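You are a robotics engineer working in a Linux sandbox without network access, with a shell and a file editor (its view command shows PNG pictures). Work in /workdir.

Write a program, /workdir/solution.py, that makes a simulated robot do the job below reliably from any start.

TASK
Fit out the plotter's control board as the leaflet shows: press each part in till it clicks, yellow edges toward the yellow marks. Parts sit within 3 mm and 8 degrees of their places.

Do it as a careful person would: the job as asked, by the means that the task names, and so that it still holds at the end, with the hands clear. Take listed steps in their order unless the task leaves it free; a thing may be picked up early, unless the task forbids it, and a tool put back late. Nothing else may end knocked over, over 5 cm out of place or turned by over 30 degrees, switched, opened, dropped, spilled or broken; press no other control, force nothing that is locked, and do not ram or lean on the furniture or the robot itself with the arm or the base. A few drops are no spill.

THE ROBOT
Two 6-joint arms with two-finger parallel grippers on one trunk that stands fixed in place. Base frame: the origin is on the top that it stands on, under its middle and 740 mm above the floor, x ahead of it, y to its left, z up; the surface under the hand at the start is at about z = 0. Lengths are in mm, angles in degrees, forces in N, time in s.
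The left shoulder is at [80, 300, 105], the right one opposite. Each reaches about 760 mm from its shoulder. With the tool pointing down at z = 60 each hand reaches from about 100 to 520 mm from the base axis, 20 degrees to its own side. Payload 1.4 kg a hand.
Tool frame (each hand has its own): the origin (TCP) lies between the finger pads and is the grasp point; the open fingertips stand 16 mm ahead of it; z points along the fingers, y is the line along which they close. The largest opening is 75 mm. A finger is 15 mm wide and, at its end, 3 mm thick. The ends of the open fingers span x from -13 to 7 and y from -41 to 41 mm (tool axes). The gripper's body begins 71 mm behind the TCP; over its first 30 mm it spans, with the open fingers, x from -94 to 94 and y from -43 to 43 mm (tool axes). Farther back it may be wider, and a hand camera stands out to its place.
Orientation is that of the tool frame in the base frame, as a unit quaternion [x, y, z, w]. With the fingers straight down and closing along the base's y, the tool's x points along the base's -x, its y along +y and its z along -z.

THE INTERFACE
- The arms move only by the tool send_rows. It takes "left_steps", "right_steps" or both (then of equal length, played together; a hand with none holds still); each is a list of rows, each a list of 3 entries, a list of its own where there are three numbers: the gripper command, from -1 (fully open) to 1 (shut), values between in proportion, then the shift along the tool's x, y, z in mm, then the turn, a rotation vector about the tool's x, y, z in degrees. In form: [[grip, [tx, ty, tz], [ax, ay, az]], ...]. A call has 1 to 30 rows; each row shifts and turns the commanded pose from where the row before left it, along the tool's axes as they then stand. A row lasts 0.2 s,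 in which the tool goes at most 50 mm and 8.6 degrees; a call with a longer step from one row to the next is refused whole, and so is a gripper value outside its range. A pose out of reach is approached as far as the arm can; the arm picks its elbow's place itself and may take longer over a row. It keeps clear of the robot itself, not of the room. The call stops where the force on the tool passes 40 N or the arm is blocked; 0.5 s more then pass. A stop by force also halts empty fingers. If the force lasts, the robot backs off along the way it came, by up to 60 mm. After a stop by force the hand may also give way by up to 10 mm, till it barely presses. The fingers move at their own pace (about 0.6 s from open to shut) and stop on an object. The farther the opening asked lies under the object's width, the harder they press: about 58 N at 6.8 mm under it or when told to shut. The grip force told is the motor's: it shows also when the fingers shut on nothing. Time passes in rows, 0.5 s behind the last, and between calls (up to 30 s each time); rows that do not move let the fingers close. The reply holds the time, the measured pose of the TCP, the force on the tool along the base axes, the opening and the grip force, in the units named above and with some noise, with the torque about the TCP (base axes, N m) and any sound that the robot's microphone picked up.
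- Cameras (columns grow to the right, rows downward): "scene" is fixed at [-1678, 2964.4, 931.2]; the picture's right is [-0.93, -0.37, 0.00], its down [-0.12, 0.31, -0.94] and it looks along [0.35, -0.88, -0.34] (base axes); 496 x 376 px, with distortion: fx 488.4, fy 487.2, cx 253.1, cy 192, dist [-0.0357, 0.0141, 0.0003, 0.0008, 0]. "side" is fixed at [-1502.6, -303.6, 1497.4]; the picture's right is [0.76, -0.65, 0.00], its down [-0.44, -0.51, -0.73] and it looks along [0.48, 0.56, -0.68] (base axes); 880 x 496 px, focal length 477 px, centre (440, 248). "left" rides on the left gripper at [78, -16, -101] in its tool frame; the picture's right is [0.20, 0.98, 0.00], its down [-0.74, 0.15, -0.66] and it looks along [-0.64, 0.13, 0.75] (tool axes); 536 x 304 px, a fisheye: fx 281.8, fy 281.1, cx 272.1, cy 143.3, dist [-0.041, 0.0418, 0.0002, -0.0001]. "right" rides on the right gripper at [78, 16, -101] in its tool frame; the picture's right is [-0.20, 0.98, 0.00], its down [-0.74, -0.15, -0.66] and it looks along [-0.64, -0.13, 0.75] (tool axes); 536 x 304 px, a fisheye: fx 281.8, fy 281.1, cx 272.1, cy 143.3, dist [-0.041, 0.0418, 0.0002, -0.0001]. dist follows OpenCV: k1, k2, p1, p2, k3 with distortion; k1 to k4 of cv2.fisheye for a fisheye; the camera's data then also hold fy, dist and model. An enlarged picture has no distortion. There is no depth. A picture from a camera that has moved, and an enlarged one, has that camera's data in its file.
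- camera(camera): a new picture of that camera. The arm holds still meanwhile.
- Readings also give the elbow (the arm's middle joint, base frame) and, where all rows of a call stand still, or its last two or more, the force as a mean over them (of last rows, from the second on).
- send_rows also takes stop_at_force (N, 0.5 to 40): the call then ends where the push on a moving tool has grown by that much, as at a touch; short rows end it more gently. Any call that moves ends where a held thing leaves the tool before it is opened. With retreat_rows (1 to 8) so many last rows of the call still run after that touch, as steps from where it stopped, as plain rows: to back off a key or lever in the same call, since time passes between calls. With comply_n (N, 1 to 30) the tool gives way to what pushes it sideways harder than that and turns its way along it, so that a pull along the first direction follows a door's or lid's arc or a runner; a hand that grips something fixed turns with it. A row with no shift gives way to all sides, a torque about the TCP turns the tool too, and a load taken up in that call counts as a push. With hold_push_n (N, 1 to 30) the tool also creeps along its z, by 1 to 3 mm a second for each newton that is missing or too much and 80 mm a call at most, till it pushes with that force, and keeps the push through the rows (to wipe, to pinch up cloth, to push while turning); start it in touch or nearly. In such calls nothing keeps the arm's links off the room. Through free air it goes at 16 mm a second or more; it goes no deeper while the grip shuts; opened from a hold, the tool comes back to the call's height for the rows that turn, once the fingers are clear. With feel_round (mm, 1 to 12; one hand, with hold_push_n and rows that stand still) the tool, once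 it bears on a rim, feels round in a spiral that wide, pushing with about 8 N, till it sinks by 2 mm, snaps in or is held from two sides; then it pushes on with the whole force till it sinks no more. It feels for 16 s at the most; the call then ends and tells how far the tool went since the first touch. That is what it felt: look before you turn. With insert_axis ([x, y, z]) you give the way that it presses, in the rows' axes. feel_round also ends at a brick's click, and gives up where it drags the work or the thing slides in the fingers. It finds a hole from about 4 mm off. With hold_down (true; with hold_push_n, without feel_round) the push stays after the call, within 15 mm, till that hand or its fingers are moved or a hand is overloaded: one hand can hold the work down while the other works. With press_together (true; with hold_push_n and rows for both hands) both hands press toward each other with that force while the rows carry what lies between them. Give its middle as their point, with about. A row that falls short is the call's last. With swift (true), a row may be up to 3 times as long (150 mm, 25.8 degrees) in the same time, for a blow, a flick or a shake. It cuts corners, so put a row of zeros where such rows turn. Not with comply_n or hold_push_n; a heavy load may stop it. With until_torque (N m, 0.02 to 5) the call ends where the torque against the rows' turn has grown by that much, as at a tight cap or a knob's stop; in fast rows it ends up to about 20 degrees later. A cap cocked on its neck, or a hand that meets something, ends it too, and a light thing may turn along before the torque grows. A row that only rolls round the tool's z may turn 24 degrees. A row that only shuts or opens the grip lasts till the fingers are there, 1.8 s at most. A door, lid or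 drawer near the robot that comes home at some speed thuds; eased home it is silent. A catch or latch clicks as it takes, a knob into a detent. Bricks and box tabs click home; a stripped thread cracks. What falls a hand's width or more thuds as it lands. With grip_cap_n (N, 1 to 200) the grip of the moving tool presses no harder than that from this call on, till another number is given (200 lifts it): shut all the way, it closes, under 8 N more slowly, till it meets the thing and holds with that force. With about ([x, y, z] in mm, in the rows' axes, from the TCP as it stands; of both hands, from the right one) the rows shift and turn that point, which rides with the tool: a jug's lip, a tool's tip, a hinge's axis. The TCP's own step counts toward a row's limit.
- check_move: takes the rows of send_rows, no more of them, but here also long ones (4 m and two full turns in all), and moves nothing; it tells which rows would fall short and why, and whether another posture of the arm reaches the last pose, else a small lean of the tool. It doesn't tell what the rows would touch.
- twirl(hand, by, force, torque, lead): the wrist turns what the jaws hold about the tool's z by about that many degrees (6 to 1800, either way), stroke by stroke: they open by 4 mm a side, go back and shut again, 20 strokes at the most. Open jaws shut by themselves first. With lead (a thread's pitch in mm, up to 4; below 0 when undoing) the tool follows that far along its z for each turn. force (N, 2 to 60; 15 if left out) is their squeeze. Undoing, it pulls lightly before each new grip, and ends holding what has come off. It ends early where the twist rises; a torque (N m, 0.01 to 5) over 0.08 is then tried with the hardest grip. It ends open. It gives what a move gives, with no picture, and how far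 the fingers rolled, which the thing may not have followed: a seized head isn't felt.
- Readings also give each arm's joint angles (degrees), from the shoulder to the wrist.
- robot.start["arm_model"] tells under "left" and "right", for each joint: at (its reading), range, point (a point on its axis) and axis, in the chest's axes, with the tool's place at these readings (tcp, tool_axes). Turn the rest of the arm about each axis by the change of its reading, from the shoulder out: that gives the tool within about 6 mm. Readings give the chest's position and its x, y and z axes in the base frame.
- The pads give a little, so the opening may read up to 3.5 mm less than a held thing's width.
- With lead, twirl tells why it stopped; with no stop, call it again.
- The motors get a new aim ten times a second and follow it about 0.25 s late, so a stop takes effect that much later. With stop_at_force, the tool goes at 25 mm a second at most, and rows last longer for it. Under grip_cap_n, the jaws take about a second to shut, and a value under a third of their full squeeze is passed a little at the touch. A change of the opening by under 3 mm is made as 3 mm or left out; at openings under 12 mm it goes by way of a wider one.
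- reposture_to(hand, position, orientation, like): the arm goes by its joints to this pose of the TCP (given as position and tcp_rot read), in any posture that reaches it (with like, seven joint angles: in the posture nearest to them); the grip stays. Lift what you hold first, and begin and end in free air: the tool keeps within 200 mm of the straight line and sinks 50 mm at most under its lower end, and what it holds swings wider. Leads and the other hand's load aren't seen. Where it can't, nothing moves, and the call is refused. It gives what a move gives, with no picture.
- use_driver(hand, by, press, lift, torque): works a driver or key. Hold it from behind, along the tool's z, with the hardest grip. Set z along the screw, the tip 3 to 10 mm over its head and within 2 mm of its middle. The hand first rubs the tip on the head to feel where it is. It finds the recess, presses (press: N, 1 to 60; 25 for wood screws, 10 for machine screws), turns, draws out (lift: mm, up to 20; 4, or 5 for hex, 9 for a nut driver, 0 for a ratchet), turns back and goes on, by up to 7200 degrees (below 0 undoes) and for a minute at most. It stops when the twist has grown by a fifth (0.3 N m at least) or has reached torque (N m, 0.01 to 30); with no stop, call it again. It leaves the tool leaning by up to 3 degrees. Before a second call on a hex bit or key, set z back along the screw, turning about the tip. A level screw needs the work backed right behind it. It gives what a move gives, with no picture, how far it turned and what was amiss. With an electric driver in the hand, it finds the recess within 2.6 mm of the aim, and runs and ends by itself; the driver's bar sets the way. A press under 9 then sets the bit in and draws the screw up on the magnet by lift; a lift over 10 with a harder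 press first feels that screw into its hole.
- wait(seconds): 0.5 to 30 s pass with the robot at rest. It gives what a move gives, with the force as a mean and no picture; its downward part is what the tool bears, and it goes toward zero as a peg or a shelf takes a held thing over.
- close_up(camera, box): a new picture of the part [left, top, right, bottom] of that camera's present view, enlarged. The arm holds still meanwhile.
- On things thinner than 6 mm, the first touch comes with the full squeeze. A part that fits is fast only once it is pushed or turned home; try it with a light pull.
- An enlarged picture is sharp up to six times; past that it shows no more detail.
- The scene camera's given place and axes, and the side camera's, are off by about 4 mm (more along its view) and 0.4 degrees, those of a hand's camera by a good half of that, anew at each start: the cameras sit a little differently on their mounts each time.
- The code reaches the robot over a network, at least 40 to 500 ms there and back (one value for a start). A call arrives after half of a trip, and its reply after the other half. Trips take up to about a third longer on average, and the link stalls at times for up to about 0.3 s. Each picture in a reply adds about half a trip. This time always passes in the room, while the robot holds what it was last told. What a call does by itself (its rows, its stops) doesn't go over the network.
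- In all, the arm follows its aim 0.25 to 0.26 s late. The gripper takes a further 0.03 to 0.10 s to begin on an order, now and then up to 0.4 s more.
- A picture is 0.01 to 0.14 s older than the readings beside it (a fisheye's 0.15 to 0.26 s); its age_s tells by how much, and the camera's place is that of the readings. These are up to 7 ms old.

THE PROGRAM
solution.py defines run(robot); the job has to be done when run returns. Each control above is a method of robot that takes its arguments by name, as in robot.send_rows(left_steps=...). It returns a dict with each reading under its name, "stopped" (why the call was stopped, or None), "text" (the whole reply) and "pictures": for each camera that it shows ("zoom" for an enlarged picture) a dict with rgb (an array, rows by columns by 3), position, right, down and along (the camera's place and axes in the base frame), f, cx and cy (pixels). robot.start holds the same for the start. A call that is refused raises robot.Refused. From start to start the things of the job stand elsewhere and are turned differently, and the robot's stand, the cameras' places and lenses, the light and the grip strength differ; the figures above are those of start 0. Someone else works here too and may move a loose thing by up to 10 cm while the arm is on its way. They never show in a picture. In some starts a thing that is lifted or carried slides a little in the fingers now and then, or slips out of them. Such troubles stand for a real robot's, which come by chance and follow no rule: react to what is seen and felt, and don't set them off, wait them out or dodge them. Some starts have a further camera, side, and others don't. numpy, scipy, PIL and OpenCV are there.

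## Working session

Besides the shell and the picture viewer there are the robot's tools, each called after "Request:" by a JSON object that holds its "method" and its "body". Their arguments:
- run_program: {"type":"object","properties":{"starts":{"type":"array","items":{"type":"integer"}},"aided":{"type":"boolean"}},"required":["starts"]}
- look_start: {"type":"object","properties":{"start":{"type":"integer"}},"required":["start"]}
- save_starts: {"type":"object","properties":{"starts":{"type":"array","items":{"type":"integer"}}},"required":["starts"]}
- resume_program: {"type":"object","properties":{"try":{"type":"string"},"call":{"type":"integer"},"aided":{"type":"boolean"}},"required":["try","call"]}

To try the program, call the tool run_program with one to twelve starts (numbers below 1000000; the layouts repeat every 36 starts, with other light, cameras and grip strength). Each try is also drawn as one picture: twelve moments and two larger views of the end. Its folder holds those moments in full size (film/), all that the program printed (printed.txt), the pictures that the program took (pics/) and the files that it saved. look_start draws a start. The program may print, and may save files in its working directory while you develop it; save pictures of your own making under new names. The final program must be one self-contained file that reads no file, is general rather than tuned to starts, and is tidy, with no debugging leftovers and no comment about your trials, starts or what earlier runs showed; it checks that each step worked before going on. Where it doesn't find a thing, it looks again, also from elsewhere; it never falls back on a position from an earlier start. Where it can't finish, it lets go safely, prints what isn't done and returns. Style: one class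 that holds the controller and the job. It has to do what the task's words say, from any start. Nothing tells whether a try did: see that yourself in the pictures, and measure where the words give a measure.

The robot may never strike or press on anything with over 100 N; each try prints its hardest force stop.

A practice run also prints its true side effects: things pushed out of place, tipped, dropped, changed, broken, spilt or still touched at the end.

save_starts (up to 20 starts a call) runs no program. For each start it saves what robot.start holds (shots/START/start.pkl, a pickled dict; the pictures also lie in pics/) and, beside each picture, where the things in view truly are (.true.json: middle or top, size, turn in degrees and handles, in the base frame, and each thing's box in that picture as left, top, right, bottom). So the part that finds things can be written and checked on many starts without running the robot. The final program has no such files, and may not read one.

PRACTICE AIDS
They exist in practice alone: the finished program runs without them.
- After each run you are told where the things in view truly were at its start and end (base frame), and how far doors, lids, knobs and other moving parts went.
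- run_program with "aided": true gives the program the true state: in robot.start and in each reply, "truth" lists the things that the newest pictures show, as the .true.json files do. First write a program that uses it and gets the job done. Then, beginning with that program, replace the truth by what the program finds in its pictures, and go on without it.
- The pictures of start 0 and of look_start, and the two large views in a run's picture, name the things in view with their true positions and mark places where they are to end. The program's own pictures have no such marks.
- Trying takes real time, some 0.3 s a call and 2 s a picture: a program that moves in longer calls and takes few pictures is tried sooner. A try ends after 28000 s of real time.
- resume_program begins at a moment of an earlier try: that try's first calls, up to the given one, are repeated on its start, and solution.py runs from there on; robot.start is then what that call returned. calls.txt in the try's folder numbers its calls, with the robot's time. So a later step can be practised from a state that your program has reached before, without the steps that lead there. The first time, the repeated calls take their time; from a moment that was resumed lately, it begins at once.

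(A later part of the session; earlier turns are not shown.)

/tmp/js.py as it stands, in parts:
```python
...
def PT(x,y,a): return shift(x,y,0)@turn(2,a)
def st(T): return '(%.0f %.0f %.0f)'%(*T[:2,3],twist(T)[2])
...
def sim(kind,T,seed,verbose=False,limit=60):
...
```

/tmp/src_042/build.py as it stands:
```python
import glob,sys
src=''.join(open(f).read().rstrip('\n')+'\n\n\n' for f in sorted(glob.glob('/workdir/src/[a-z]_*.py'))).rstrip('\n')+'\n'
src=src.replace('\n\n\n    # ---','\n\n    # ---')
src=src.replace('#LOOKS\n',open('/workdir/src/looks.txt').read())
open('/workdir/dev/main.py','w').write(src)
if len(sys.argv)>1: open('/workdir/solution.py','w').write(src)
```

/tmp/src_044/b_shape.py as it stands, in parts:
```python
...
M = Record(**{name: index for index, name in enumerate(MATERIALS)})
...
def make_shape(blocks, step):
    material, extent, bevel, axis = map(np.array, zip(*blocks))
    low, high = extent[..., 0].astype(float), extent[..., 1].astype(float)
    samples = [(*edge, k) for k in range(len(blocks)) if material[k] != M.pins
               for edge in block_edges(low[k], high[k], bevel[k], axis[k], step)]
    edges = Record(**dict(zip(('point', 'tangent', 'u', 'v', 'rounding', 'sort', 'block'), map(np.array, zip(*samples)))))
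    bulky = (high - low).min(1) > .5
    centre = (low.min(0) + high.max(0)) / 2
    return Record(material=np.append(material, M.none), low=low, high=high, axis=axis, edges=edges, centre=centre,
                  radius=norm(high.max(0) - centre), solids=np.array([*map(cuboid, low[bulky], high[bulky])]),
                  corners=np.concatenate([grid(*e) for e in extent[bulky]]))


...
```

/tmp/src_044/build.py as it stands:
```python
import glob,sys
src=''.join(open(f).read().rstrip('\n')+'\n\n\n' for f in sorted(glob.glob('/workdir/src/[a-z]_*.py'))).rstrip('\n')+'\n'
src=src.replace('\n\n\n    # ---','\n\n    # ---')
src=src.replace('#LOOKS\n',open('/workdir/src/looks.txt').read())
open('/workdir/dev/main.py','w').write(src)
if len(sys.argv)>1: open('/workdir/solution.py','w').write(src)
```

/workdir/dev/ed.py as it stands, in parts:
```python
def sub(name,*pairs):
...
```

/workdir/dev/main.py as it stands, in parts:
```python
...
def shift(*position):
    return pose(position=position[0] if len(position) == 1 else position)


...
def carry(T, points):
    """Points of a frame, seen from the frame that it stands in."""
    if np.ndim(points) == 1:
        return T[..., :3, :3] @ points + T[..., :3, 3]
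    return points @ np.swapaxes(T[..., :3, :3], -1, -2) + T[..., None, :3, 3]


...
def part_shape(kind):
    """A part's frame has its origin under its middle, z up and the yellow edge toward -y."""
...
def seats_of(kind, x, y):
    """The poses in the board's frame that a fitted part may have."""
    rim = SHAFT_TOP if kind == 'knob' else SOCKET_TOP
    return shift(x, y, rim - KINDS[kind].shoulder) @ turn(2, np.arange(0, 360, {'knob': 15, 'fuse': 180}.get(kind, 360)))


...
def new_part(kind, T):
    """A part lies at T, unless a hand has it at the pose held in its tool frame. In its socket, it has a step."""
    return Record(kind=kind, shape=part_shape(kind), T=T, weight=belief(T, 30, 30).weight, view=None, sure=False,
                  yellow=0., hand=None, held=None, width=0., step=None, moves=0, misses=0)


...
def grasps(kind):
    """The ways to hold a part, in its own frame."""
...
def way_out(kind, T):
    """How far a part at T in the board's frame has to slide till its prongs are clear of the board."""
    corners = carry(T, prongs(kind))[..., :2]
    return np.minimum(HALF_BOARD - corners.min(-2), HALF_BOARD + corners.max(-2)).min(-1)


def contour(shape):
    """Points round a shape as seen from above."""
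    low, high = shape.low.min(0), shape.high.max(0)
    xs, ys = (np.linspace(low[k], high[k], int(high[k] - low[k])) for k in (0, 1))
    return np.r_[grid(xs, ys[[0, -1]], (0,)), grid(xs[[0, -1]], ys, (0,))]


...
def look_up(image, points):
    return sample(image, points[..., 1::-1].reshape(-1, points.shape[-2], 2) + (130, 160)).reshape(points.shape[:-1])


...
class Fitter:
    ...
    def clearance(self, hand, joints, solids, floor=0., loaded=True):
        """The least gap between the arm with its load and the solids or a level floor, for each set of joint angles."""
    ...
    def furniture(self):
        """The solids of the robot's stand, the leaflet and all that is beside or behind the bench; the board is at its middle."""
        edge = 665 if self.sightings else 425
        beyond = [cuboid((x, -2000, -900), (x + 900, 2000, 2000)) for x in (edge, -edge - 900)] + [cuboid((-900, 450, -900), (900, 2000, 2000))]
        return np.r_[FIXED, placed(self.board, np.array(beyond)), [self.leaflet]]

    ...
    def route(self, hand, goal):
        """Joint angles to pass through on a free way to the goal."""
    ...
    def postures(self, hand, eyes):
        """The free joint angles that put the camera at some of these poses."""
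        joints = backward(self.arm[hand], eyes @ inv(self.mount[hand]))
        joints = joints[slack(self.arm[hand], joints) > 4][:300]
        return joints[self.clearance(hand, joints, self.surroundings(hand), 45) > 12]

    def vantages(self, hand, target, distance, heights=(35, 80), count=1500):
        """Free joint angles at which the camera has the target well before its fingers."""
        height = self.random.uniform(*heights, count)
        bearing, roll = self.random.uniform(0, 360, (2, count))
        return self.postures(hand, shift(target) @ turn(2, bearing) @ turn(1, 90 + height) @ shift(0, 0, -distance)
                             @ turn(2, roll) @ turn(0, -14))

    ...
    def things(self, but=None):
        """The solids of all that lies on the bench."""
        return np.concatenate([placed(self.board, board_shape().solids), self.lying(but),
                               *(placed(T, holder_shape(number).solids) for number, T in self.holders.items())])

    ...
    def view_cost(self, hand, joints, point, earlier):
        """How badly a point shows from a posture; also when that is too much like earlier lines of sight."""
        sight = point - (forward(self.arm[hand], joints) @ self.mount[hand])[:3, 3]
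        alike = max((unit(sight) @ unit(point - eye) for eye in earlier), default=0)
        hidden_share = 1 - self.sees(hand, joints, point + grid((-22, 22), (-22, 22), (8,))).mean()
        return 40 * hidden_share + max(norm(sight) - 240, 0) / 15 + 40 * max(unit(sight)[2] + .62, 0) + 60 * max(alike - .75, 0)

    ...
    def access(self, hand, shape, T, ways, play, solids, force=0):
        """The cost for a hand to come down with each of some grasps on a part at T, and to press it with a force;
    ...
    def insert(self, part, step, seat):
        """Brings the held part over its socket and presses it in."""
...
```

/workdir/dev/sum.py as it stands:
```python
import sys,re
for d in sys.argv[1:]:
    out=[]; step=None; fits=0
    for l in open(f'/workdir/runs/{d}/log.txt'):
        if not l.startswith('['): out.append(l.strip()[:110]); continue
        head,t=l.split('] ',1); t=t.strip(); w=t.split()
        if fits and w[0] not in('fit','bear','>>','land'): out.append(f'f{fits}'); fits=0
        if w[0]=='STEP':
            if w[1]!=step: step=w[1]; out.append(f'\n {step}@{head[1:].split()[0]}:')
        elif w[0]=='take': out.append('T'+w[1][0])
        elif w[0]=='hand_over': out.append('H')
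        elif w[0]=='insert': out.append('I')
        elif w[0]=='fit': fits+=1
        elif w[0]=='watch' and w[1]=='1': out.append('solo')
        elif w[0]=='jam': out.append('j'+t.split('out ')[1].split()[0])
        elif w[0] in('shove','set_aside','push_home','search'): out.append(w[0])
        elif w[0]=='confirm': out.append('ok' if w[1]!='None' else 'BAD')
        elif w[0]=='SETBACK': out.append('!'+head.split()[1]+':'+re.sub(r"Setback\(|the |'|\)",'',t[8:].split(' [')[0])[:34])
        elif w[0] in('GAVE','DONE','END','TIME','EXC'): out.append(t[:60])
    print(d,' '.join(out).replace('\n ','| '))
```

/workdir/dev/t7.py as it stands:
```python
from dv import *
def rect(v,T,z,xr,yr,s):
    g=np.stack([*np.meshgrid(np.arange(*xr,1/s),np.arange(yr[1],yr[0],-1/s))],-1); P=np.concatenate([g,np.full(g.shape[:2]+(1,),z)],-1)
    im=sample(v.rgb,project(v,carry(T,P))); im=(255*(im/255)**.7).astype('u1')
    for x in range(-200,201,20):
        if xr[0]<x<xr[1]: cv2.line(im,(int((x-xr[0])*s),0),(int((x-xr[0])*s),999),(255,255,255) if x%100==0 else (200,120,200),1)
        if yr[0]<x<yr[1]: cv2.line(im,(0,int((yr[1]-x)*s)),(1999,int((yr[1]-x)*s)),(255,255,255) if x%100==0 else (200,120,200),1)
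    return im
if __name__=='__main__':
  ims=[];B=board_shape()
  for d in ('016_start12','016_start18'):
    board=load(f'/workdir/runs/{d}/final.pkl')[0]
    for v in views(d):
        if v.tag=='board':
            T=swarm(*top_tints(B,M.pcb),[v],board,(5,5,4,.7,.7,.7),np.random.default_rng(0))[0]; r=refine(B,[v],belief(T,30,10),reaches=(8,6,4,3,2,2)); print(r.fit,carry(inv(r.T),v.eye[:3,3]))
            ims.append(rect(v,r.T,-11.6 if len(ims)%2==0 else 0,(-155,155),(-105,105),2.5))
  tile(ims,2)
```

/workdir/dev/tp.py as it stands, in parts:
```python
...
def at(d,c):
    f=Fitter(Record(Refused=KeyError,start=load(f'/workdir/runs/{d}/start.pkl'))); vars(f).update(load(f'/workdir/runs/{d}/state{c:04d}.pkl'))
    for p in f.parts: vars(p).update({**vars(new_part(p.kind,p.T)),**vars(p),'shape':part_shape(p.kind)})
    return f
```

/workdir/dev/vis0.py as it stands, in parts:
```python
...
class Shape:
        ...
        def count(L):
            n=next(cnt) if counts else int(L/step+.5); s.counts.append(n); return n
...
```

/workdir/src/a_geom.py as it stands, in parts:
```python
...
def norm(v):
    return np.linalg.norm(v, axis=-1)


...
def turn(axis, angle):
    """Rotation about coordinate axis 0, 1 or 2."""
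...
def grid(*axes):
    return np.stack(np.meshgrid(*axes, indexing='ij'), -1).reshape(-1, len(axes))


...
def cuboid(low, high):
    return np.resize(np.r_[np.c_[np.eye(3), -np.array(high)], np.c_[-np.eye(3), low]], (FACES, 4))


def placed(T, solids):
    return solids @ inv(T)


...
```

```bash
cd /workdir; python3 dev/sum.py 044_start25 | cut -c1-220 | head -70; grep -n "def board_shape" -A22 src/e_things.py | cut -c1-200; sed -n 27,60p src/e_things.py | cut -c1-200
```

```text
044_start25 search | 0@228: j39.3 j33.9 j28.7 j23.0 j17.3 j11.6 j9.8 j7.1 search j67.0 j61.8 j64.4 j60.0 !c469:controller does not yield j61.1 j56.3 j57.8 j56.2 j50.1 !c603:controller is jammed in board j50.1 !c604:contr
74:def board_shape():
75-    """The board's frame has y away from the yellow marks and z = 0 on its top."""
76-    blocks = [block('pcb', 225, 150, (-1.6, 0)), block('metal', 250, 170, (-16.6, -13.4), .8),
77-              block('metal', 293.8, 23.6, (-16.6, -14.7), .3)]
78-    for kind, x, y in STEPS:
79-        blocks += socket(kind, x, y, KINDS[kind].socket, 0, 7.7 if kind == 'knob' else SOCKET_TOP)
80-        if kind == 'knob':
81-            blocks.append(block('metal', span(x, 5.8), span(y, 5.8), (7.7, SHAFT_TOP), 0, 2))
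82-        if kind not in UNMARKED:
83-            width, depth = KINDS[kind].size
84-            blocks.append(block('yellow', span(x, width + .4), span(y - depth / 2 - 3.5, 5.3), (0, .01)))
85-    for s, x in ((1, 100.1), (-1, -103)):
86-        blocks += [block('black', span(x, 6.9), span(36, 6.9), (0, 9), 0, 2),
87-                   block('metal', span(s * 137.2, 7.9), 7.9, (-14.7, -11.3), .4, 2),
88-                   *(block('metal', span(s * 106.1, 4.4), span(y, 4.4), (-13.4, 2.05), 0, 2) for y in (69.1, -69.1))]
89-    return make_shape(blocks, 2.)
90-
91-
92-@lru_cache(None)
93-def holder_shape(number):
94-    nests = [part for kind, x, y in NESTS[number] for part in socket(kind, x, y, 'pink', 2.5, 15.3)]
95-    return make_shape([block('pink', 176, 120, (0, 5), .5), *nests], 2.)
96-
def pin_rows(kind):
    """A module's two headers and their pins."""
    blocks = []
    for x, y, width, depth in KINDS[kind].slots:
        blocks += [block('black', span(x, width + 1.15), span(y, depth + 1.15), (6.2, 8.5), .2),
                   block('pins', span(x, width - .85), span(y, depth - .85), (0, 6.2))]
    return blocks


def plug(colour, width, ways):
    blocks = [block(colour, width, 13, (8, 23.8), .6), block(colour, width - 2.35, 6.7, (0, 8.6), .3),
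              block('yellow', width - 1.5, (-6.85, -2.65), (19.7, 24.05), .2)]
    for x in (np.arange(ways) - (ways - 1) / 2) * 5:
        blocks += [block('black', span(x, 3.3), span(2, 4.05), (23.8, 23.82)),
                   block('metal', span(x, 3.4), (-6.8, -6.5), span(14.65, 3.4), 0, 1)]
    return blocks


@lru_cache(None)
def part_shape(kind):
    """A part's frame has its origin under its middle, z up and the yellow edge toward -y."""
    return make_shape({
        'controller': [block('blue', 44, 18.4, (8.5, 10.1), .15), block('metal', (-6, 13.9), 11.9, (10.1, 18), .4),
                       block('metal', (-22.45, -14.4), 7.6, (10.1, 13.55), .7),
                       block('yellow', 26.15, (-9.6, -6.1), (8.8, 12.15), .3), *pin_rows('controller')],
        'display': [block('white', 38.3, 29.25, (8.5, 9.95), .15), block('white', 36.3, 20.2, (9.95, 16.5), .4),
                    block('black', 31.1, 15, (16.5, 16.52)), block('yellow', 24.1, (-14.9, -10.1), (8.85, 12.05), .3),
                    *pin_rows('display')],
        'stepper': [block('red', 15.4, 20.45, (8.5, 10.35), .15), block('yellow', 9.1, (-10.22, -5.5), (10.25, 15.05), .3),
                    block('red', 11.1, (-4.7, 9.1), (10.35, 13.65), .1), *pin_rows('stepper'),
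                    *(block('metal', span(2.69 * k, 1.33), (-4.6, 9.05), (13.65, 25.12)) for k in range(-2, 3))],
        'fuse': [block('purple', 18.2, 4.4, (6.45, 17.5), .3), block('purple', 18.7, 5.5, (17.5, 19.27), .3),
                 *(block('metal', span(x, 5.25), .82, (-.05, 6.45)) for x in (4.57, -4.57))],
        'relay': [block('grey', 15.55, 22.2, (7, 31.95), .7), block('yellow', 14.8, (-11.35, -6.2), (25.9, 32.2), .2),
```

```bash
cd /workdir/dev; cat ed.py; python3 - <<'E'
from ed import sub
sub('a_geom.py','''def placed(T, solids):''','''def prism(low, high):
    """The eight-sided solid round the upright cylinder that fills a box."""
    sides = turn(2, np.arange(0, 360, 45))[:, :3, 0]
    return np.r_[np.c_[sides, -sides @ (low + high) / 2 - (high - low)[0] / 2], cuboid(low, high)[2:6]]


def placed(T, solids):''')
sub('b_shape.py','''    return Record(material=np.append(material, M.none), low=low, high=high, axis=axis, edges=edges, centre=centre,
                  radius=norm(high.max(0) - centre), solids=np.array([*map(cuboid, low[bulky], high[bulky])]),
                  corners=np.concatenate([grid(*e) for e in extent[bulky]]))''','''    solids = np.array([(prism if axis[k] == 2 else cuboid)(low[k], high[k]) for k in np.nonzero(bulky)[0]])
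    return Record(material=np.append(material, M.none), low=low, high=high, axis=axis, edges=edges, centre=centre,
                  radius=norm(high.max(0) - centre), solids=solids, corners=np.concatenate([grid(*e) for e in extent[bulky]]))''')
E
cd ..; python3 src/build.py; (V=1 timeout 280 python3 /tmp/js.py controller,-66,25,-30,1 > /tmp/o1.txt 2>&1 &) ; V=1 timeout 280 python3 /tmp/js.py controller,-66,25,-30,0 | tail -1| cut -c1-900; sleep 20; tail -1 /tmp/o1.txt | cut -c1-900
```

```text
def sub(name,*pairs):
    s=open('/workdir/src/'+name).read()
    for a,b in zip(pairs[::2],pairs[1::2]):
        if isinstance(a,tuple):
            i=s.index(a[0]); j=s.index(a[1],i) if a[1] else len(s); s=s[:i]+b+s[j:]
        else:
            assert a in s,(name,a); s=s.replace(a,b)
    open('/workdir/src/'+name,'w').write(s)
controller,-66,25,-30,0 True 29 94 mm cpu 50 (-66 25 -30) (-65 28 -19) (-65 28 -19)! (-65 31 -13) (-69 28 -12) (-69 31 -2) (-66 30 7) (-66 30 7)! (-69 34 14) (-74 32 13) (-75 32 14)! (-75 32 15)! (-78 32 20) (-82 30 20) (-82 30 20)! (-82 30 20)! (-85 29 21) (-87 29 23)! (-91 27 24) (-91 27 24)! (-96 25 23) (-100 23 25) (-103 20 28) (-108 18 29) (-112 15 30) (-116 13 30) (-120 10 33) (-124 12 37) (-129 11 38) (-134 9 39)
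controller,-66,25,-30,1 True 30 99 mm cpu 47 (-66 25 -30) (-65 28 -24) (-69 29 -18) (-73 31 -12) (-74 35 -7) (-75 32 -11) (-76 35 -4) (-76 32 2) (-76 32 2)! (-76 32 2)! (-72 32 6) (-72 32 6)! (-72 32 6)! (-74 34 16) (-74 34 16)! (-75 33 18)! (-77 32 20) (-82 30 21) (-86 29 20) (-91 27 21) (-95 25 23) (-100 24 23) (-104 21 26) (-108 18 29) (-112 15 29) (-116 14 26) (-121 12 24) (-121 12 24)! (-126 12 25) (-131 12 25) (-135 9 24)
```

```bash
cd /workdir; cat > /tmp/j3.py <<'E'
import sys; sys.path.insert(0,'/workdir/dev'); sys.path.insert(0,'/tmp')
from js import *
rng=np.random.default_rng(int(sys.argv[1]))
for kind in ['display','controller','relay','stepper','motor plug','power plug','fuse']*3:
    while True:
        T=PT(*rng.uniform((-105,-68,-180),(105,68,180)))
        sh=part_shape(kind); pts=carry(T,np.r_[contour(sh),contour(sh)*.5,[[0,0,0]]])
        if look_up(ob,pts[None]).min()>0 and way_out(kind,T)>15: break
    ok,n,dist,path,t=sim(kind,T,0,limit=45)
    print(kind,st(T),ok,n,'%.0f mm cpu %.0f'%(dist,t),'X'*path.count('X'),'' if ok else ' '.join(path[-8:]),flush=True)
E
(timeout 300 python3 /tmp/j3.py 1 > /tmp/o1.txt 2>&1 &) ; timeout 300 python3 /tmp/j3.py 2; cat /tmp/o1.txt
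```

```text
display (40 53 -93) True 9 35 mm cpu 9  
controller (99 -32 -87) True 6 25 mm cpu 6  
relay (-16 -28 54) True 16 55 mm cpu 15  
stepper (97 -66 104) True 5 19 mm cpu 4  
motor plug (48 56 -83) True 8 30 mm cpu 6  
power plug (45 -36 -153) True 11 43 mm cpu 8  
fuse (51 -62 72) True 5 20 mm cpu 4  
display (49 -32 -176) True 16 58 mm cpu 17  
controller (103 63 176) True 6 23 mm cpu 5  
relay (-30 -56 -126) True 6 23 mm cpu 6  
stepper (68 -6 -80) True 17 62 mm cpu 16  
motor plug (-17 -32 84) True 16 58 mm cpu 13  
power plug (-67 32 -115) True 13 53 mm cpu 10  
fuse (-42 -60 92) True 6 24 mm cpu 5  
display (104 -35 -88) True 6 24 mm cpu 6  
controller (72 -15 171) True 17 64 mm cpu 18  
relay (26 26 8) True 16 59 mm cpu 15  
stepper (-63 66 93) True 5 18 mm cpu 4  
motor plug (85 -66 -71) True 6 25 mm cpu 5  
power plug (-29 35 -170) True 16 58 mm cpu 12  
fuse (-11 -17 -8) True 18 66 mm cpu 15  
display (-24 -65 -151) True 6 24 mm cpu 7  
controller (-100 -59 167) True 8 30 mm cpu 8  
relay (54 -59 -120) True 6 22 mm cpu 5  
stepper (-93 -16 22) True 8 28 mm cpu 7  
motor plug (-28 -60 50) True 6 22 mm cpu 5  
power plug (-95 -59 -151) True 8 29 mm cpu 6  
fuse (52 -51 110) True 8 30 mm cpu 7  
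display (44 -26 5) True 17 64 mm cpu 18  
controller (88 48 -100) True 11 45 mm cpu 12  
relay (54 -25 -50) True 16 55 mm cpu 15  
stepper (45 63 95) True 5 20 mm cpu 4  
motor plug (44 30 110) True 13 54 mm cpu 11  
power plug (-84 -17 -16) True 9 34 mm cpu 6  
fuse (82 -11 -85) True 10 38 mm cpu 9  
```

```bash
cd /workdir; cat dev/harness.py; for d in runs/044_*; do echo $d $(ls -l --time-style=+%H:%M $d/start.pkl $d/printed.txt $(ls $d/state* | tail -1) | awk '{print $6}') $(wc -l < $d/calls.txt) $(ls $d/pics | wc -l) $(tail -1 $d/calls.txt | cut -c1-40); done; df -h /workdir | tail -1
```

```text
import os,sys,pickle,time,json,traceback
os.environ['OMP_NUM_THREADS']='1'
from main import *
import main
cv2.setNumThreads(1)
np.set_printoptions(suppress=True,precision=1,linewidth=200)
NAMES={'controller module':'controller','display module':'display','stepper driver module':'stepper','purple fuse':'fuse','relay':'relay','motor plug':'motor plug','power plug':'power plug','menu knob':'knob'}
class Tap:
    def __init__(s,robot,dev): s.robot=robot; s.dev=dev; s.start=robot.start; s.Refused=robot.Refused; s.calls=0; s.f=open('moves.pkl','wb')
    def __getattr__(s,name):
        def call(**k):
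            s.calls+=1
            try: r=getattr(s.robot,name)(**k)
            except s.Refused as e: s.dev.log('  REFUSED',name,str(e)[:150]); raise
            for t in r.get('truth') or []: s.dev.see(t)
            s.dev.last_truth=r.get('truth') or s.dev.last_truth
            if name=='check_move':
                if 'would meet' in r['text']: s.dev.log('  check:',r['text'][:150])
            elif name not in('camera','close_up'):
                pickle.dump((s.calls,name,k,{a:b for a,b in r.items() if a not in('pictures',)},{h:c.copy() for h,c in s.dev.command.items()}),s.f); s.f.flush()
                odd=[l for l in r['text'].split('\n') if not l.startswith(('time','left_','right_','chest','stops so far','left joints allow','right joints allow'))]
                if odd: s.dev.log('  >>',' | '.join(odd)[:200].replace('; the commanded pose is now the measured one',''))
            return r
        return call
def bare(v):
    return v and Record(**{**vars(v),'cache':{}})
def up(T): return T[2,:3]
_scored=main.scored; LAST=[]
def scored_(shape,view,found):
    r=_scored(shape,view,found); LAST.append(r); del LAST[:-60]; return r
main.scored=scored_
_refine=main.refine; RLAST=[]
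def refine_(*a,**k):
    r=_refine(*a,**k); RLAST.append(r); del RLAST[:-5]; return r
main.refine=refine_
def sc(r): return 'fit %.2f col %.2f yel %.0f sh %.2f n%d'%(r.fit,r.colour,r.yellow,r.share,r.count)
class TimeUp(Exception): pass
class GiveUp(Exception): pass
class Dev(Fitter):
    def see(s,t):
        s.known=[u for u in s.known if not(u['name']==t['name'] and norm(np.subtract(u['centre'],t['centre']))<4)]+[t]
    n=0; tag=''; last_truth=[]; stop_at=None
    def __init__(s,robot,state=None):
        s.logf=open('log.txt','w'); s.t0=time.time(); s.truth={}; s.fitsf=open('fits.pkl','wb')
        now=robot.start
        tap=Tap(robot,s)
        if state: tap.start=pickle.load(open(os.path.dirname(state)+'/start.pkl','rb'))
        s.known=list(tap.start.get('truth') or []); super().__init__(tap)
        pickle.dump({k:v for k,v in tap.start.items()},open('start.pkl','wb'))
        if state:
            s.load(state); tap.calls=s.calls_
            if 'left_position' in now: s.readings=now
    def log(s,*a):
        print(f"[{s.readings['time']:.0f} c{s.robot.calls} v{s.n-1}]",*a,file=s.logf,flush=True)
    def picture(s,hand,target=None,radius=0.):
        v=super().picture(hand,target,radius); v.n=s.n; v.tag=s.tag; v.target=target; v.mount=s.mount[hand].copy(); v.call=s.robot.calls; v.truth=s.last_truth
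        w=bare(v); w.rgb=cv2.imencode('.jpg',v.rgb,[1,97])[1]; w.blockers=v.blockers
        pickle.dump(w,open(f'view{s.n:03d}.pkl','wb')); s.n+=1
        return v
    def fitted(s,kind,T,**k): pickle.dump((s.n-1,kind,T.copy(),k),s.fitsf); s.fitsf.flush()
    def near_truth(s,kind,c,fresh=False):
        t=[t for t in (s.last_truth if fresh else s.known) if NAMES.get(t['name'])==kind]
        if not t: return '-'
        t=min(t,key=lambda t:norm(t['centre']-c)); return f"d{(c-t['centre']).round().astype(int)} tilt {t.get('tilt')} yaw {t.get('yaw')}"
    def pp(s,p): return f"{p.kind} {middle(p).round().astype(int)} up{up(p.T)} low {lowest(p.shape,p.T):.1f} y{p.yellow:.1f} | {s.near_truth(p.kind,middle(p))}"
    def calibrate(s):
        s.tag='calib'; super().calibrate(); s.log('calibrated',s.board[:2,3],len(s.sightings)); s.save('calib.pkl')
    def overlook(s,w,e):
        s.tag='over'; v=super().overlook(w,e); s.log('overlook',v[0].hand,v[0].eye[:3,3].round()); return v
    def examine(s,point,kinds,earlier):
        s.tag='exam'; p,e=super().examine(point,kinds,earlier)
        if p: s.fitted(p.kind,p.T)
        s.log('examine',point.round(),kinds,'best %.2f'%max(r.score for r in LAST[-8*len(kinds):]),s.pp(p) if p else 'NONE '+s.near_truth(kinds[0],point)); return p,e
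    def study(s,p):
        s.tag='study'; super().study(p); s.fitted(p.kind,p.T); s.log('  study','ok' if p.sure else 'FAILED',s.pp(p))
    def search(s,*a,**k):
        s.log('search',a); super().search(*a,**k); s.log('searched; missing',dict(s.missing()),'holders',list(s.holders))
    def track(s,hand,p,*a):
        s.tag='track'; T=p.T
        try: super().track(hand,p,*a)
        finally: s.fitted(p.kind,LAST[-1].T,prior=T); s.log('    track',sc(LAST[-1]),difference(p.T,T,p.shape.centre))
    def inspect(s,hand,p,*a):
        s.tag='inspect'; T=p.held
        try: return super().inspect(hand,p,*a)
        finally: s.fitted(p.kind,LAST[-1].T,held=p.held); s.log('    inspect',sc(LAST[-1]),difference(p.held,T,p.shape.centre),'y%.1f'%p.yellow)
    def take(s,hand,p,way):
        s.log('  take',hand,s.pp(p),'w %.1f cost %.0f'%(way.width,way.cost),'down %.2f'%(p.T@way.tool)[2,2]); super().take(hand,p,way)
    def clasp(s,hand,p,way):
        e=difference(s.tool(hand),p.T@way.tool)
        s.shut=[]
        try: super().clasp(hand,p,way)
        finally: s.log('    clasp w %.1f/%.1f'%(s.shut[0] if s.shut else -1,way.width),'now %.1f'%s.width(hand),'ov %.1f'%way.overlap,'err',(p.T@way.tool)[:3,:3].T@e[:3],'sag',s.sag[hand])
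    shut=[]
    def set_width(s,hand,w,**k):
        super().set_width(hand,w,**k); s.shut=s.shut+[s.width(hand)]
    def hand_over(s,p,way,j):
        s.log('  hand_over',p.hand,'w %.1f cost %.0f'%(way.width,way.cost),'angle %.0f'%np.degrees(np.arccos(inv(p.held)[:3,2]@way.tool[:3,2])),j.round()); super().hand_over(p,way,j)
    def set_aside(s,p): s.log('  set_aside',p.kind); super().set_aside(p)
    def sight_socket(s,hand,seat):
        s.tag='seat'; v,B=super().sight_socket(hand,seat); s.fitted('board',B); s.pair=(getattr(s,'pair',[])+[(v,B,RLAST[-1].fit)])[-2:]; return v,B
    def sight_fit(s,p,seat,hands,doubt=1):
        held=p.held; s.pair=[]
        try: g=super().sight_fit(p,seat,hands,doubt)
        finally:
            if s.pair:
                (v0,B0,f0),(v1,B1,f1)=s.pair[0],s.pair[-1]
                pickle.dump((v0.n,p.kind,p.T.copy(),{}),s.fitsf); s.fitted(p.kind,B1@inv(B0)@p.T)
        e=inv(g)@p.T
        s.log('    fit b %.2f %.2f p %.2f'%(f0,f1,max(r.fit for r in RLAST[-1:])),'rel',e[:3,3],twist(e),'held',difference(p.held,held,p.shape.centre)[:3],'F',s.readings[p.hand+'_force']); return g
    def land(s,p,goal,drifts,tol):
        n=len(drifts); super().land(p,goal,drifts,tol)
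        s.log('    land',len(drifts)-n,'astray %.2f'%astray(p,goal),' '.join('%.1f,%.1f'%(d[0],d[1]) for d in drifts[n-(n==1):]))
    def watch(s,p,T):
        r=super().watch(p,T); c=carry(T,p.shape.centre); e=s.eye(OTHER[p.hand])[:3,3]-c; o=unit(carry(T@inv(p.held),s.mount[p.hand][:3,3])-c)
        s.log('    watch',len(r),'d %.0f el %.2f own el %.2f cos %.2f'%(norm(e),unit(e)[2],o[2],unit(e)@o)); return r
    def wait(s,t):
        super().wait(t); s.log('      wait',[(s.width(h),round(s.tool(h)[2,3],1),s.readings[h+'_force'][2]) for h in SIDE])
        if time.time()-s.t0>s.limit: raise TimeUp
    def sight_jam(s,h,p):
        s.tag='jam'
        try: B,T=super().sight_jam(h,p)
        finally: s.fitted(p.kind,LAST[-1].T)
        s.log('  jam',p.kind,T[:2,3],'%.0f out %.1f'%(twist(T)[2],way_out(p.kind,T)),sc(LAST[-1]),s.near_truth(p.kind,middle(p),True)); return B,T
    def stroke_grip(s,k):
        r=super().stroke_grip(k); s.log('    stroke',k.line[:2,1],'brace %.1f back %.1f'%(k.brace,k.back),r and (r[0],round(r[2],1))); return r
    def shove(s,p): s.log('  shove',s.pp(p)); super().shove(p)
    def pokes(s,h,*a): r=super().pokes(h,*a); s.log('    pokes',h,len(r[0])); return r
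    def confirm(s,p,*a):
        try: super().confirm(p,*a)
        finally: s.fitted(p.kind,LAST[-1].T); s.log('  confirm',p.step,s.clicked,sc(LAST[-1]),s.near_truth(p.kind,middle(p),True))
    def bear(s,hand,j,force,*a,**k):
        r=super().bear(hand,j,force,*a,**k)
        if norm(force)>7: s.log('    bear',force,difference(s.tool(hand),forward(s.arm[hand],j))[:3],s.readings[hand+'_force'])
        return r
    def insert(s,p,step,seat):
        T=s.board@seat@inv(p.held); s.log('  insert',p.hand,p.kind,'down %.2f str %.0f'%(T[2,2],strength(s.arm[p.hand],backward(s.arm[p.hand],T)))); super().insert(p,step,seat)
    limit=1e9; patience=99
    def advance(s,step):
        if time.time()-s.t0>s.limit: raise TimeUp
        if s.setbacks>s.patience: raise GiveUp
        s.save(f'state{s.robot.calls:04d}.pkl'); s.log('STEP',step,STEPS[step][0],'cpu %.0f real %.0f'%(time.process_time(),time.time()-s.t0))
        try: super().advance(step)
        except s.troubles as e: s.log('  SETBACK',repr(e)[:110],[f.name for f in traceback.extract_tb(e.__traceback__) if 'main' in f.filename][1:]); raise
    def recover(s):
        try: super().recover()
        except s.troubles as e: s.log('  SETBACK in recover',repr(e)[:110],[f.name for f in traceback.extract_tb(e.__traceback__) if 'main' in f.filename]); raise
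    def save(s,name):
        s.calls_=s.robot.calls
        d={k:v for k,v in vars(s).items() if k not in('robot','troubles','logf','fitsf','t0','pair')}
        d['readings']={k:v for k,v in s.readings.items() if k!='pictures'}
        d['parts']=[Record(**{**vars(p),'shape':None,'view':bare(p.view) if not p.sure else None}) for p in s.parts]; d['overviews']=[bare(v) for v in s.overviews]
        pickle.dump(d,open(name,'wb'))
    def load(s,name):
        if name in SIDE: return Fitter.load(s,name)
        vars(s).update(pickle.load(open(name,'rb')))
        for p in s.parts: vars(p).update({**vars(new_part(p.kind,p.T)),**vars(p),'shape':part_shape(p.kind)})
def surveyed(robot,cls=Dev):
    f=cls(robot); index=json.load(open('/workdir/dev/states/index.json')); fl=float(robot.start['pictures']['scene']['position'][0])
    f.number=next(k for k,v in index.items() if v==fl)
    keep={k:getattr(f,k) for k in('readings','command','unsure','grip','n')}
    f.load(f'/workdir/dev/states/{f.number}.pkl'); vars(f).update(keep)
    for h in SIDE: f.park(h)
    return f
def fresh(limit=2000,patience=5):
    def body(f):
        f.calibrate(); f.search(); f.save('survey.pkl'); steps(f,limit=limit,patience=patience)
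    return guarded(body,Dev)
def guarded(body,make=surveyed):
    def run(robot):
        f=make(robot)
        try: body(f)
        except TimeUp: f.log('TIME UP')
        except Exception: f.log('EXC',traceback.format_exc()[-900:])
        f.log('END cpu %.0f real %.0f mem %.0f'%(time.process_time(),time.time()-f.t0,__import__('resource').getrusage(0).ru_maxrss/1024))
    return run
def steps(f,which=range(12),limit=2400,patience=5):
    f.limit,f.patience=limit,patience
    for step in which:
        try: f.accomplish(step)
        except GiveUp:
            f.log('GAVE UP',step); f.finish()
            f.parts=[p for p in f.parts if not(p.step is None and f.jammed(p))]
    f.finish(); f.log('DONE',sorted(p.step for p in f.parts if p.step is not None))
runs/044_start20 15:40 15:40 16 20 16 20.8 s camera
runs/044_start21 15:41 15:41 16:46 1534 562 1534 4895.9 s send_rows
runs/044_start22 15:40 15:40 16:21 1297 504 1297 2054.5 s send_rows
runs/044_start23 15:42 15:42 16:38 1588 580 1588 4106.7 s send_rows
runs/044_start24 15:42 15:42 17:17 2456 760 2456 8178.5 s send_rows
runs/044_start25 15:41 15:41 16:57 1475 582 1475 6012.7 s send_rows
runs/044_start26 15:40 15:40 16:46 1462 528 1462 4796.0 s send_rows
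runs/044_start27 15:40 15:40 17:19 2088 586 2088 7901.7 s send_rows
runs/044_start28 15:41 15:41 17:28 3128 2354 3128 6866.9 s send_rows
runs/044_start29 15:42 15:42 16:11 1015 450 1015 1331.5 s send_rows
runs/044_start30 15:41 15:41 16:14 1167 492 1167 1511.4 s send_rows
runs/044_start31 15:42 15:42 16:32 1447 566 1447 3376.6 s send_rows
/dev/vda        252G   15G   67G  18% /ls: cannot access 'runs/044_start20/state*': No such file or directory
```

```bash
cd /workdir; cat src/o_survey.py; python3 dev/sum.py 044_start28 | cut -c1-1200; cat /tmp/t7.py
```

```text
    # ------------------------------------------------------------ finding things

    def loose(self):
        return [part for part in self.parts if not part.hand and part.step is None]

    def forget(self, part):
        self.parts = [other for other in self.parts if other is not part]

    def lying(self, but=None):
        """The solids of the parts that no hand holds."""
        return np.concatenate([np.zeros((0, FACES, 4)), *(placed(part.T, part.shape.solids) for part in self.parts
                                                          if part is not but and not part.hand)])

    def things(self, but=None):
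        """The solids of all that lies on the bench."""
        return np.concatenate([placed(self.board, board_shape().solids), self.lying(but),
                               *(placed(T, holder_shape(number).solids) for number, T in self.holders.items())])

    def masked(self, view, but=None, with_board=True):
        """The view with the board and all parts but one as things that may hide others."""
        held = [placed(self.tool(part.hand) @ part.held, part.shape.solids) for part in self.parts if part.hand and part is not but]
        board = placed(self.board @ shift(-3 * Z), board_shape().solids[:int(with_board)])
        return Record(**{**vars(view), 'blockers': np.concatenate([view.blockers, self.lying(but), board, *held])})

    def place_leaflet(self, views):
        guess = self.board @ shift(0, 215, -BOARD_TOP) @ turn(0, 64)
        start = swarm(*leaflet_tints(), views, guess, (100, 30, 1, .3, .3, 6), self.random, self.board, 1200, 8)
        found = refine(leaflet_shape(), views, belief(start, (15, 15, 1), (.3, .3, 4)), reaches=(8, 6, 4, 3, 2))
        if found.fit > .35 and found.count > 150:
            self.leaflet = placed(found.T, cuboid((-215, -5, -130), (215, 302, 4)))
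        return found.fit > .5 and found.count > 150

    def place_holder(self, number, views):
        shape = holder_shape(number)
        guess = self.holders.get(number, self.board @ shift(540 * number - 270, 0, -BOARD_TOP))
        views = [view for view in views if shows(view, guess[None, :3, 3] + grid((-40, 40), (-60, 60), (5,))).sum() > 1][-4:]
        if not views:
            return False
        start = swarm(*top_tints(shape, M.pink), views, guess, (40, 40, 1, .2, .2, 14), self.random, size=1000)
        found = refine(shape, views, belief(start, (10, 10, 1), (.3, .3, 5)), reaches=(6, 4, 3, 2))
        if found.fit > .4 and found.count > 300:
            self.holders[number] = shift(*found.T[:2, 3], 0) @ turn(2, twist(found.T)[2])
        return found.fit > .5 and found.count > 300

    def spots(self):
        """Where the middle of a part may be, and how likely that is."""
        spots, (x, y, _) = carry(self.board, SPOTS).astype('f4'), np.abs(SPOTS).T
        for T in self.holders.values():
            spots[(np.abs(carry(inv(T), spots)[:, :2]) < (88, 60)).all(1), 2] += 10
        spots[(x < 112) & (y < 75), 2] += BOARD_TOP
        reach = np.hypot(spots[:, 0] - 60, np.abs(spots[:, 1]) - 300)
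        return spots, (reach < 720) * (gap(spots, FIXED) > -8) * np.exp(-.5 * (x / 420) ** 2 - (y / 270) ** 4)

    def overlook(self, wanted, enlarged):
        """Takes a wide picture of the spots that are wanted most, or its two halves enlarged."""
        spots, best = self.spots()[0], (0, None, None)
        points = spots[self.random.choice(len(spots), 250, p=wanted / wanted.sum())]
        for hand in SIDE:
            targets = points[self.random.integers(len(points), size=1500)]
            bearing, roll, height, distance = self.random.uniform((0, 0, 50, 280), (360, 360, 90, 420), (1500, 4)).T
            eyes = shift(targets) @ turn(2, bearing) @ turn(1, 90 + height) @ shift(-distance[:, None] * Z) @ turn(2, roll) @ turn(0, -10)
            for joints in self.postures(hand, eyes)[:40]:
                eye = (forward(self.arm[hand], joints) @ self.mount[hand])[:3, 3]
                gain = self.sees(hand, joints, points[norm(points - eye) < 1.8 * eye[2]]).sum() / (12 + self.effort(hand, joints))
                best = max(best, (gain, hand, joints), key=lambda option: option[0])
        _, hand, joints = best
        if hand is None:
            raise Setback('there is no place to look from')
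        self.park(OTHER[hand])
        self.travel(hand, joints)
        if enlarged:
            return [self.picture(hand, carry(self.eye(hand), np.array([x, 0., 300])), 300) for x in (-130, 130)]
        return [self.picture(hand)]

    def view_cost(self, hand, joints, point, earlier):
        """How badly a point shows from a posture; also when that is too much like earlier lines of sight."""
        sight = point - (forward(self.arm[hand], joints) @ self.mount[hand])[:3, 3]
        alike = max((unit(sight) @ unit(point - eye) for eye in earlier), default=0)
        hidden_share = 1 - self.sees(hand, joints, point + grid((-22, 22), (-22, 22), (8,))).mean()
        return 40 * hidden_share + max(norm(sight) - 240, 0) / 15 + 40 * max(unit(sight)[2] + .62, 0) + 60 * max(alike - .75, 0)

    def face(self, point, earlier=()):
        """Brings a camera to where it sees a point well, unless one is there. Returns its hand."""
        options = [(self.view_cost(hand, self.joints(hand), point, earlier), hand, None) for hand in SIDE]
        if min(options)[0] < 4:
            return min(options)[1]
        for hand, distance in itertools.product(SIDE, (205, 270, 340)):
            postures = self.vantages(hand, point, distance, (42, 75), 500)
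            for joints in postures[np.argsort(self.effort(hand, postures) + self.random.uniform(0, 2, len(postures)))[:14]]:
                options.append((self.view_cost(hand, joints, point, earlier) + self.effort(hand, joints) + 1, hand, joints))
        _, hand, joints = min(options, key=lambda option: option[0])
        if joints is not None:
            self.park(OTHER[hand])
            self.travel(hand, joints)
        return hand

    def plausible(self, kind, found, view):
        """Whether a fitted pose is one in which a part may lie, rather than a likeness on the leaflet or the robot."""
        shape, eye = part_shape(kind), view.eye[:3, 3]
        centre, rays = carry(found.T, shape.centre), carry(found.T, shape.corners) - eye
        masks = (hidden(eye, eye + rays * (eye[2] / -rays[:, 2:]), self.leaflet[None], 2).mean() > .6
                 or hidden(eye, centre[None], self.furniture(), -4)[0])
        return found.good and -9 < lowest(shape, found.T) < 36 and (found.score > 1.15 or not masks)

    def examine(self, point, kinds, earlier):
        """Takes a close look at a clue. Returns the part that is there, if any, and where the camera was."""
        view = self.masked(self.picture(self.face(point, earlier), point, 42))
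        places = {kind: densest(kind, view, point) for kind in kinds}
        for guesses in [(kind, point) for kind in kinds], [(kind, place) for kind, place in places.items() if norm(place - point) > 8]:
            fits = [(kind, hypotheses(kind, view, place)[0]) for kind, place in guesses]
            for kind, found in sorted(fits, key=lambda entry: -entry[1].score)[:1]:
                part = new_part(kind, found.T)
                if self.plausible(kind, found, view) and gap(middle(part), self.lying()) > 2:
                    note(part, found, view, part)
                    self.parts.append(part)
                    return part, view.eye[:3, 3]
        return None, view.eye[:3, 3]

    def study(self, part):
        """Looks at a part from other sides, till two views agree on its pose. Forgets it if it isn't there."""
        eyes = [part.view.eye[:3, 3]]
        for _ in range(3):
            view = self.masked(self.picture(self.face(middle(part), eyes), middle(part), part.shape.radius + 16), part)
            eyes.append(view.eye[:3, 3])
            fresh = hypotheses(part.kind, view, middle(part))[:3] + [rated(part.shape, view, part.T, 3, 4)]
            new, old = max(((new, rated(part.shape, part.view, new.T, 3, 3)) for new in fresh),
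                           key=lambda pair: pair[0].score + pair[1].score)
            if self.plausible(part.kind, new, view):
                first, part.yellow = (old, part.view) if old.good else (new, view), 1.
                note(part, *first, belief(new.T, 30, 30))
                if old.good:
                    note(part, new, view, loosened(part, 1.5, .5))
                    part.sure = True
                    return
        self.forget(part)

    def missing(self):
        return Counter(kind for kind, _, _ in STEPS) - Counter(part.kind for part in self.parts)

    def leads(self, sheets, least):
        """The spots where missing parts seem to be, each with the kinds that it may be."""
        spots, chance = self.spots()
        maps = {kind: clue_map(sheets, kind) * (chance > 0) for kind in self.missing()}
        for part in self.parts:
            for values in maps.values():
                values[norm(spots[:, :2] - middle(part)[:2]) < part.shape.radius * (.6 if part.sure else 1.2)] = 0
        for point, kinds, _ in self.misses:
            for kind in maps.keys() & kinds:
                maps[kind][norm(spots - point) < 20] *= .55
        leads = []
        for kind, values in maps.items():
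            k = values.argmax()
            if values[k] > least:
                leads.append((spots[k].astype(float), [other for other in maps if maps[other][k] >= .6 * values[k]], values[k]))
        return leads

    def nearness(self, point, earlier=()):
        return min(self.view_cost(hand, self.joints(hand), point, earlier) for hand in SIDE)

    def search(self, around=None, rounds=16):
        """Looks over the bench till all parts are found, first of all round a given point.
        Where some stay missing, half of the false leads are kept in mind for the next search."""
        spots, chance = self.spots()
        if around is not None:
            chance = chance * (.02 + np.exp(-.5 * (norm(spots - around) / 70) ** 2))
        views, self.overviews = [self.update(view) for view in self.overviews], []
        furniture = [partial(self.place_holder, number) for number in (0, 1)] + [self.place_leaflet] * bool(views)
        sheets, seen = [], np.zeros(len(spots))
        for count in range(rounds):
            if count or not views:
                with suppress(Setback):
                    views += self.overlook(chance * .15 ** seen, count > 5)
            wide = [view for view in views if view.lens.bend is not None]
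            furniture = [place for place in furniture if not (wide and place(wide))]
            for view in views[len(sheets):]:
                sheets.append(chart(view, self.spots()[0], self.board, np.r_[FIXED[3:], [self.leaflet - (0, 0, 0, 6)]]))
                strike(sheets[-1], self.lying())
                seen[sheets[-1].index] += 1
            while sheets and self.follow_lead(sheets, max(.4 - .035 * count, .1)):
                pass
            if not self.missing():
                self.misses = []
                return
        self.misses = self.misses[::2]

    def follow_lead(self, sheets, least):
        """Takes the handiest close look that is due. Tells whether there was one."""
        looks = [(self.nearness(point) - 10 * strength, point, kinds, None) for point, kinds, strength in self.leads(sheets, least)]
        looks += [(self.nearness(middle(part), [part.view.eye[:3, 3]]), middle(part), None, part) for part in self.loose() if not part.sure]
        if not looks:
            return False
        _, point, kinds, part = min(looks, key=lambda look: look[0])
        try:
            if part:
                self.study(part)
                if part.sure:
                    for sheet in sheets:
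                        strike(sheet, placed(part.T, part.shape.solids))
                else:
                    self.misses.append((point, [part.kind], part.view.eye[:3, 3]))
            else:
                found, eye = self.examine(point, kinds, [eye for other, _, eye in self.misses if norm(other - point) < 25])
                self.misses.append((point, [] if found else kinds, eye))
        except Setback:
            self.forget(part)
            self.misses.append((point, list(KINDS), point + Z))
        return True
044_start28 search | 0@488: Tl I f2 ok | 1@552: search !c397:no display is to be found search !c501:no display is to be found search !c611:no display is to be found search !c693:no display is to be found search !c797:no display is to be found search !c918:no display is to be found search !c1043:no display is to be found search !c1142:no display is to be found search !c1221:no display is to be found search !c1308:no display is to be found search !c1434:no display is to be found search !c1539:no display is to be found search !c1619:no display is to be found search !c1707:no display is to be found search !c1785:no display is to be found GAVE UP 1 | 2@4428: Tl H I f3 ok | 3@4544: Tl H I f2 ok | 4@4652: shove !c1948:arm was stopped on its way search shove search shove search shove search Tl H I f2 ok | 5@5900: Tl set_aside search Tl H I f2 ok | 6@6162: Tr H I solo f2 ok | 7@6247: Tr H I f3 ok | 8@6375: Tr H I f2 ok | 9@6470: Tr H I f3 ok | 10@6612: Tr H I solo f2 ok | 11@6702: shove !c3060:arm was stopped on its way shove !c3069:arm was stopped on its way shove Tr !c3095:arm was stopped on its way Tr I f2 ok DONE [0, 2, 3, 4, 5, 6, 7, 8, 9, 10, 11] END cpu 1415 real 6433 mem 448
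import sys; sys.path.insert(0,'/workdir/dev')
from tp import *
d='044_start28'
c=int(sorted(glob.glob(f'/workdir/runs/{d}/state*.pkl'))[-1][-8:-4]); f=at(d,c)
print(f.arm['right'].errors.round(1), f.board[:2,3])
p=new_part('display',shift(-21,-308,0)@turn(2,61)); f.parts.append(p)
print('gap to FIXED',gap(carry(p.T,p.shape.corners),FIXED).min())
goals=f.board@seats_of(*STEPS[1])
for sb in (0,2,5):
    f.setbacks=sb
    rel=f.relays(p,goals,60); t=time.time(); c,h,w=f.pickup(p,goals,rel,60); print(sb,c,h,w and (backward(f.arm[h],p.T@w.tool).round(),w.width,(p.T@w.tool)[:3,2]))
    for h in SIDE:
        a=f.access(h,p.shape,p.T,grasps('display'),5,f.things(p)); print('  ',h,np.isfinite(a).sum(),a.min())
    try:
        h,tool,path=f.best_push(p); print('   push',h,backward(f.arm[h],tool).round(),path)
    except Setback as e: print('   ',e)
f.setbacks=0
pt=middle(p)
for h in SIDE:
    for dist in (205,270,340):
        P=f.vantages(h,pt,dist,(42,75),500); print(h,dist,len(P),sorted(np.round([f.view_cost(h,j,pt,()) for j in P]))[:5])
```

```bash
cd /workdir; cat > /tmp/t8.py <<'E'
import sys; sys.path.insert(0,'/workdir/dev')
from tp import *
d='044_start28'
c=int(sorted(glob.glob(f'/workdir/runs/{d}/state*.pkl'))[1][-8:-4]); f=at(d,c)
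print(f.board[:2,3]); f.setbacks=0
pt=np.array([-21,-308,8.])
spots,ch=f.spots(); k=norm(spots-pt).argmin(); print(spots[k],ch[k],ch.sum())
h='right'
for heights in (42,75),(20,42),(75,90):
  for dist in (160,205,270,340,420):
    t=time.time(); P=f.vantages(h,pt,dist,heights,10000); t=time.time()-t
    cs=np.array([f.view_cost(h,j,pt,()) for j in P]); o=np.argsort(cs)[:3]
    print(heights,dist,len(P),'%.2fs'%t,cs[o].round(),P[o[:1]].round())
for j in P[:1]:
    print(len(f.route(h,j)))
print(f.clearance(h,PARKED-np.outer(np.arange(0,160,15),np.eye(6)[0]),f.furniture()).round())
E
python3 /tmp/t8.py; python3 /tmp/t7.py
```

```text
[243.1 -68.5]
[ -19.9 -308.5   12. ] 0.3452366099090386 46291.16444886397
(42, 75) 160 0 0.02s [] []
(42, 75) 205 0 0.02s [] []
(42, 75) 270 0 0.01s [] []
(42, 75) 340 0 0.01s [] []
(42, 75) 420 0 0.01s [] []
(20, 42) 160 0 0.02s [] []
(20, 42) 205 0 0.02s [] []
(20, 42) 270 0 0.01s [] []
(20, 42) 340 0 0.01s [] []
(20, 42) 420 0 0.01s [] []
(75, 90) 160 0 0.02s [] []
(75, 90) 205 0 0.01s [] []
(75, 90) 270 0 0.01s [] []
(75, 90) 340 0 0.01s [] []
(75, 90) 420 0 0.01s [] []
[63. 63. 63. 63. 63. 63. 63. 63. 63. 63. 63.]
[-0.6  1.1  0.3 -6.9 -1.9 -0.1  0.1  0.1  0.4 -8.  -2.6  4.6  0.4 -1.6] [243.1 -68.5]
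gap to FIXED -1.0754174
0 inf None None
   left 0 inf
   right 0 inf
    the display is out of reach
2 inf None None
   left 0 inf
   right 0 inf
    the display is out of reach
5 inf None None
   left 0 inf
   right 0 inf
   push right [-135.   -7.  142.   72.  107.   40.] [-6.4 26.7  0. ]
left 205 0 []
left 270 0 []
left 340 2 [np.float64(27.0), np.float64(27.0)]
right 205 0 []
right 270 0 []
right 340 0 []
```

```bash
cd /workdir; cat > /tmp/t9.py <<'E'
import sys; sys.path.insert(0,'/workdir/dev')
from tp import *
d='044_start28'
c=int(sorted(glob.glob(f'/workdir/runs/{d}/state*.pkl'))[1][-8:-4]); f=at(d,c)
f.setbacks=0
pt=np.array([-21,-308,8.]); R=f.random
for h in SIDE:
  for dist in (205,270,340,420):
    n=10000
    height=R.uniform(30,85,n); bearing,roll=R.uniform(0,360,(2,n)); pan=R.uniform(-40,40,n); tilt=R.uniform(-20,5,n)
    P=f.postures(h,shift(pt)@turn(2,bearing)@turn(1,90+height)@shift(0,0,-dist)@turn(2,roll)@turn(1,pan)@turn(0,tilt))
    cs=np.array([f.view_cost(h,j,pt,()) for j in P]); o=np.argsort(cs)[:5]
    print(h,dist,len(P),cs[o].round(),P[o[:2]].round().tolist())
print(f.clearance('right',PARKED+np.outer(np.arange(0,170,15),np.eye(6)[0]),f.furniture()).round())
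# where could a display be taken?
goals=f.board@seats_of(*STEPS[1])
for y in range(-460,-100,40):
    row=[]
    for x in (-140,-100,-60,-21):
        p=new_part('display',shift(x,y,0)@turn(2,61))
        row.append(' '.join('%s%3.0f'%(h[0],f.access(h,p.shape,p.T,grasps('display'),5,f.things(p)).min()) for h in SIDE))
    print(y,' | '.join(row))
E
python3 /tmp/t9.py
```

```text
left 205 0 [] []
left 270 0 [] []
left 340 12 [27. 27. 27. 27. 27.] [[75.0, 16.0, 107.0, 33.0, 35.0, 112.0], [72.0, 16.0, 110.0, 19.0, 38.0, 99.0]]
left 420 43 [32. 32. 32. 32. 32.] [[62.0, 0.0, 127.0, 9.0, 32.0, 108.0], [131.0, 34.0, 60.0, 67.0, 147.0, -109.0]]
right 205 8 [20. 20. 20. 20. 20.] [[137.0, -6.0, 136.0, 79.0, 47.0, 7.0], [168.0, -31.0, 135.0, 73.0, 98.0, 78.0]]
right 270 105 [22. 22. 22. 22. 22.] [[130.0, -32.0, 133.0, 74.0, 93.0, 112.0], [134.0, -41.0, 135.0, 72.0, 98.0, 111.0]]
right 340 26 [27. 27. 27. 27. 27.] [[-113.0, -25.0, 118.0, 82.0, 116.0, 113.0], [-141.0, -20.0, 112.0, 75.0, 104.0, 93.0]]
right 420 1 [32.] [[-126.0, -21.0, 98.0, 83.0, 106.0, 105.0]]
[63. 63. 63. 63. 50.  3.  9.  9. 31. 63. 63. 63.]
-460 linf r  5 | linf r  6 | linf r  7 | linf r  8
-420 linf r  6 | linf r  7 | linf r 10 | linf r 20
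-380 linf r  7 | linf r 11 | linf rinf | linf rinf
-340 linf r 11 | linf r 43 | linf rinf | linf rinf
-300 linf r  8 | linf r 17 | linf rinf | linf rinf
-260 linf r  7 | linf r 14 | linf rinf | linf rinf
-220 linf r  6 | linf r  8 | linf rinf | linf rinf
-180 linf r  6 | linf r  7 | linf r 14 | linf r 35
-140 linf r  5 | l 19 r  6 | l 23 r  7 | linf r  8
```

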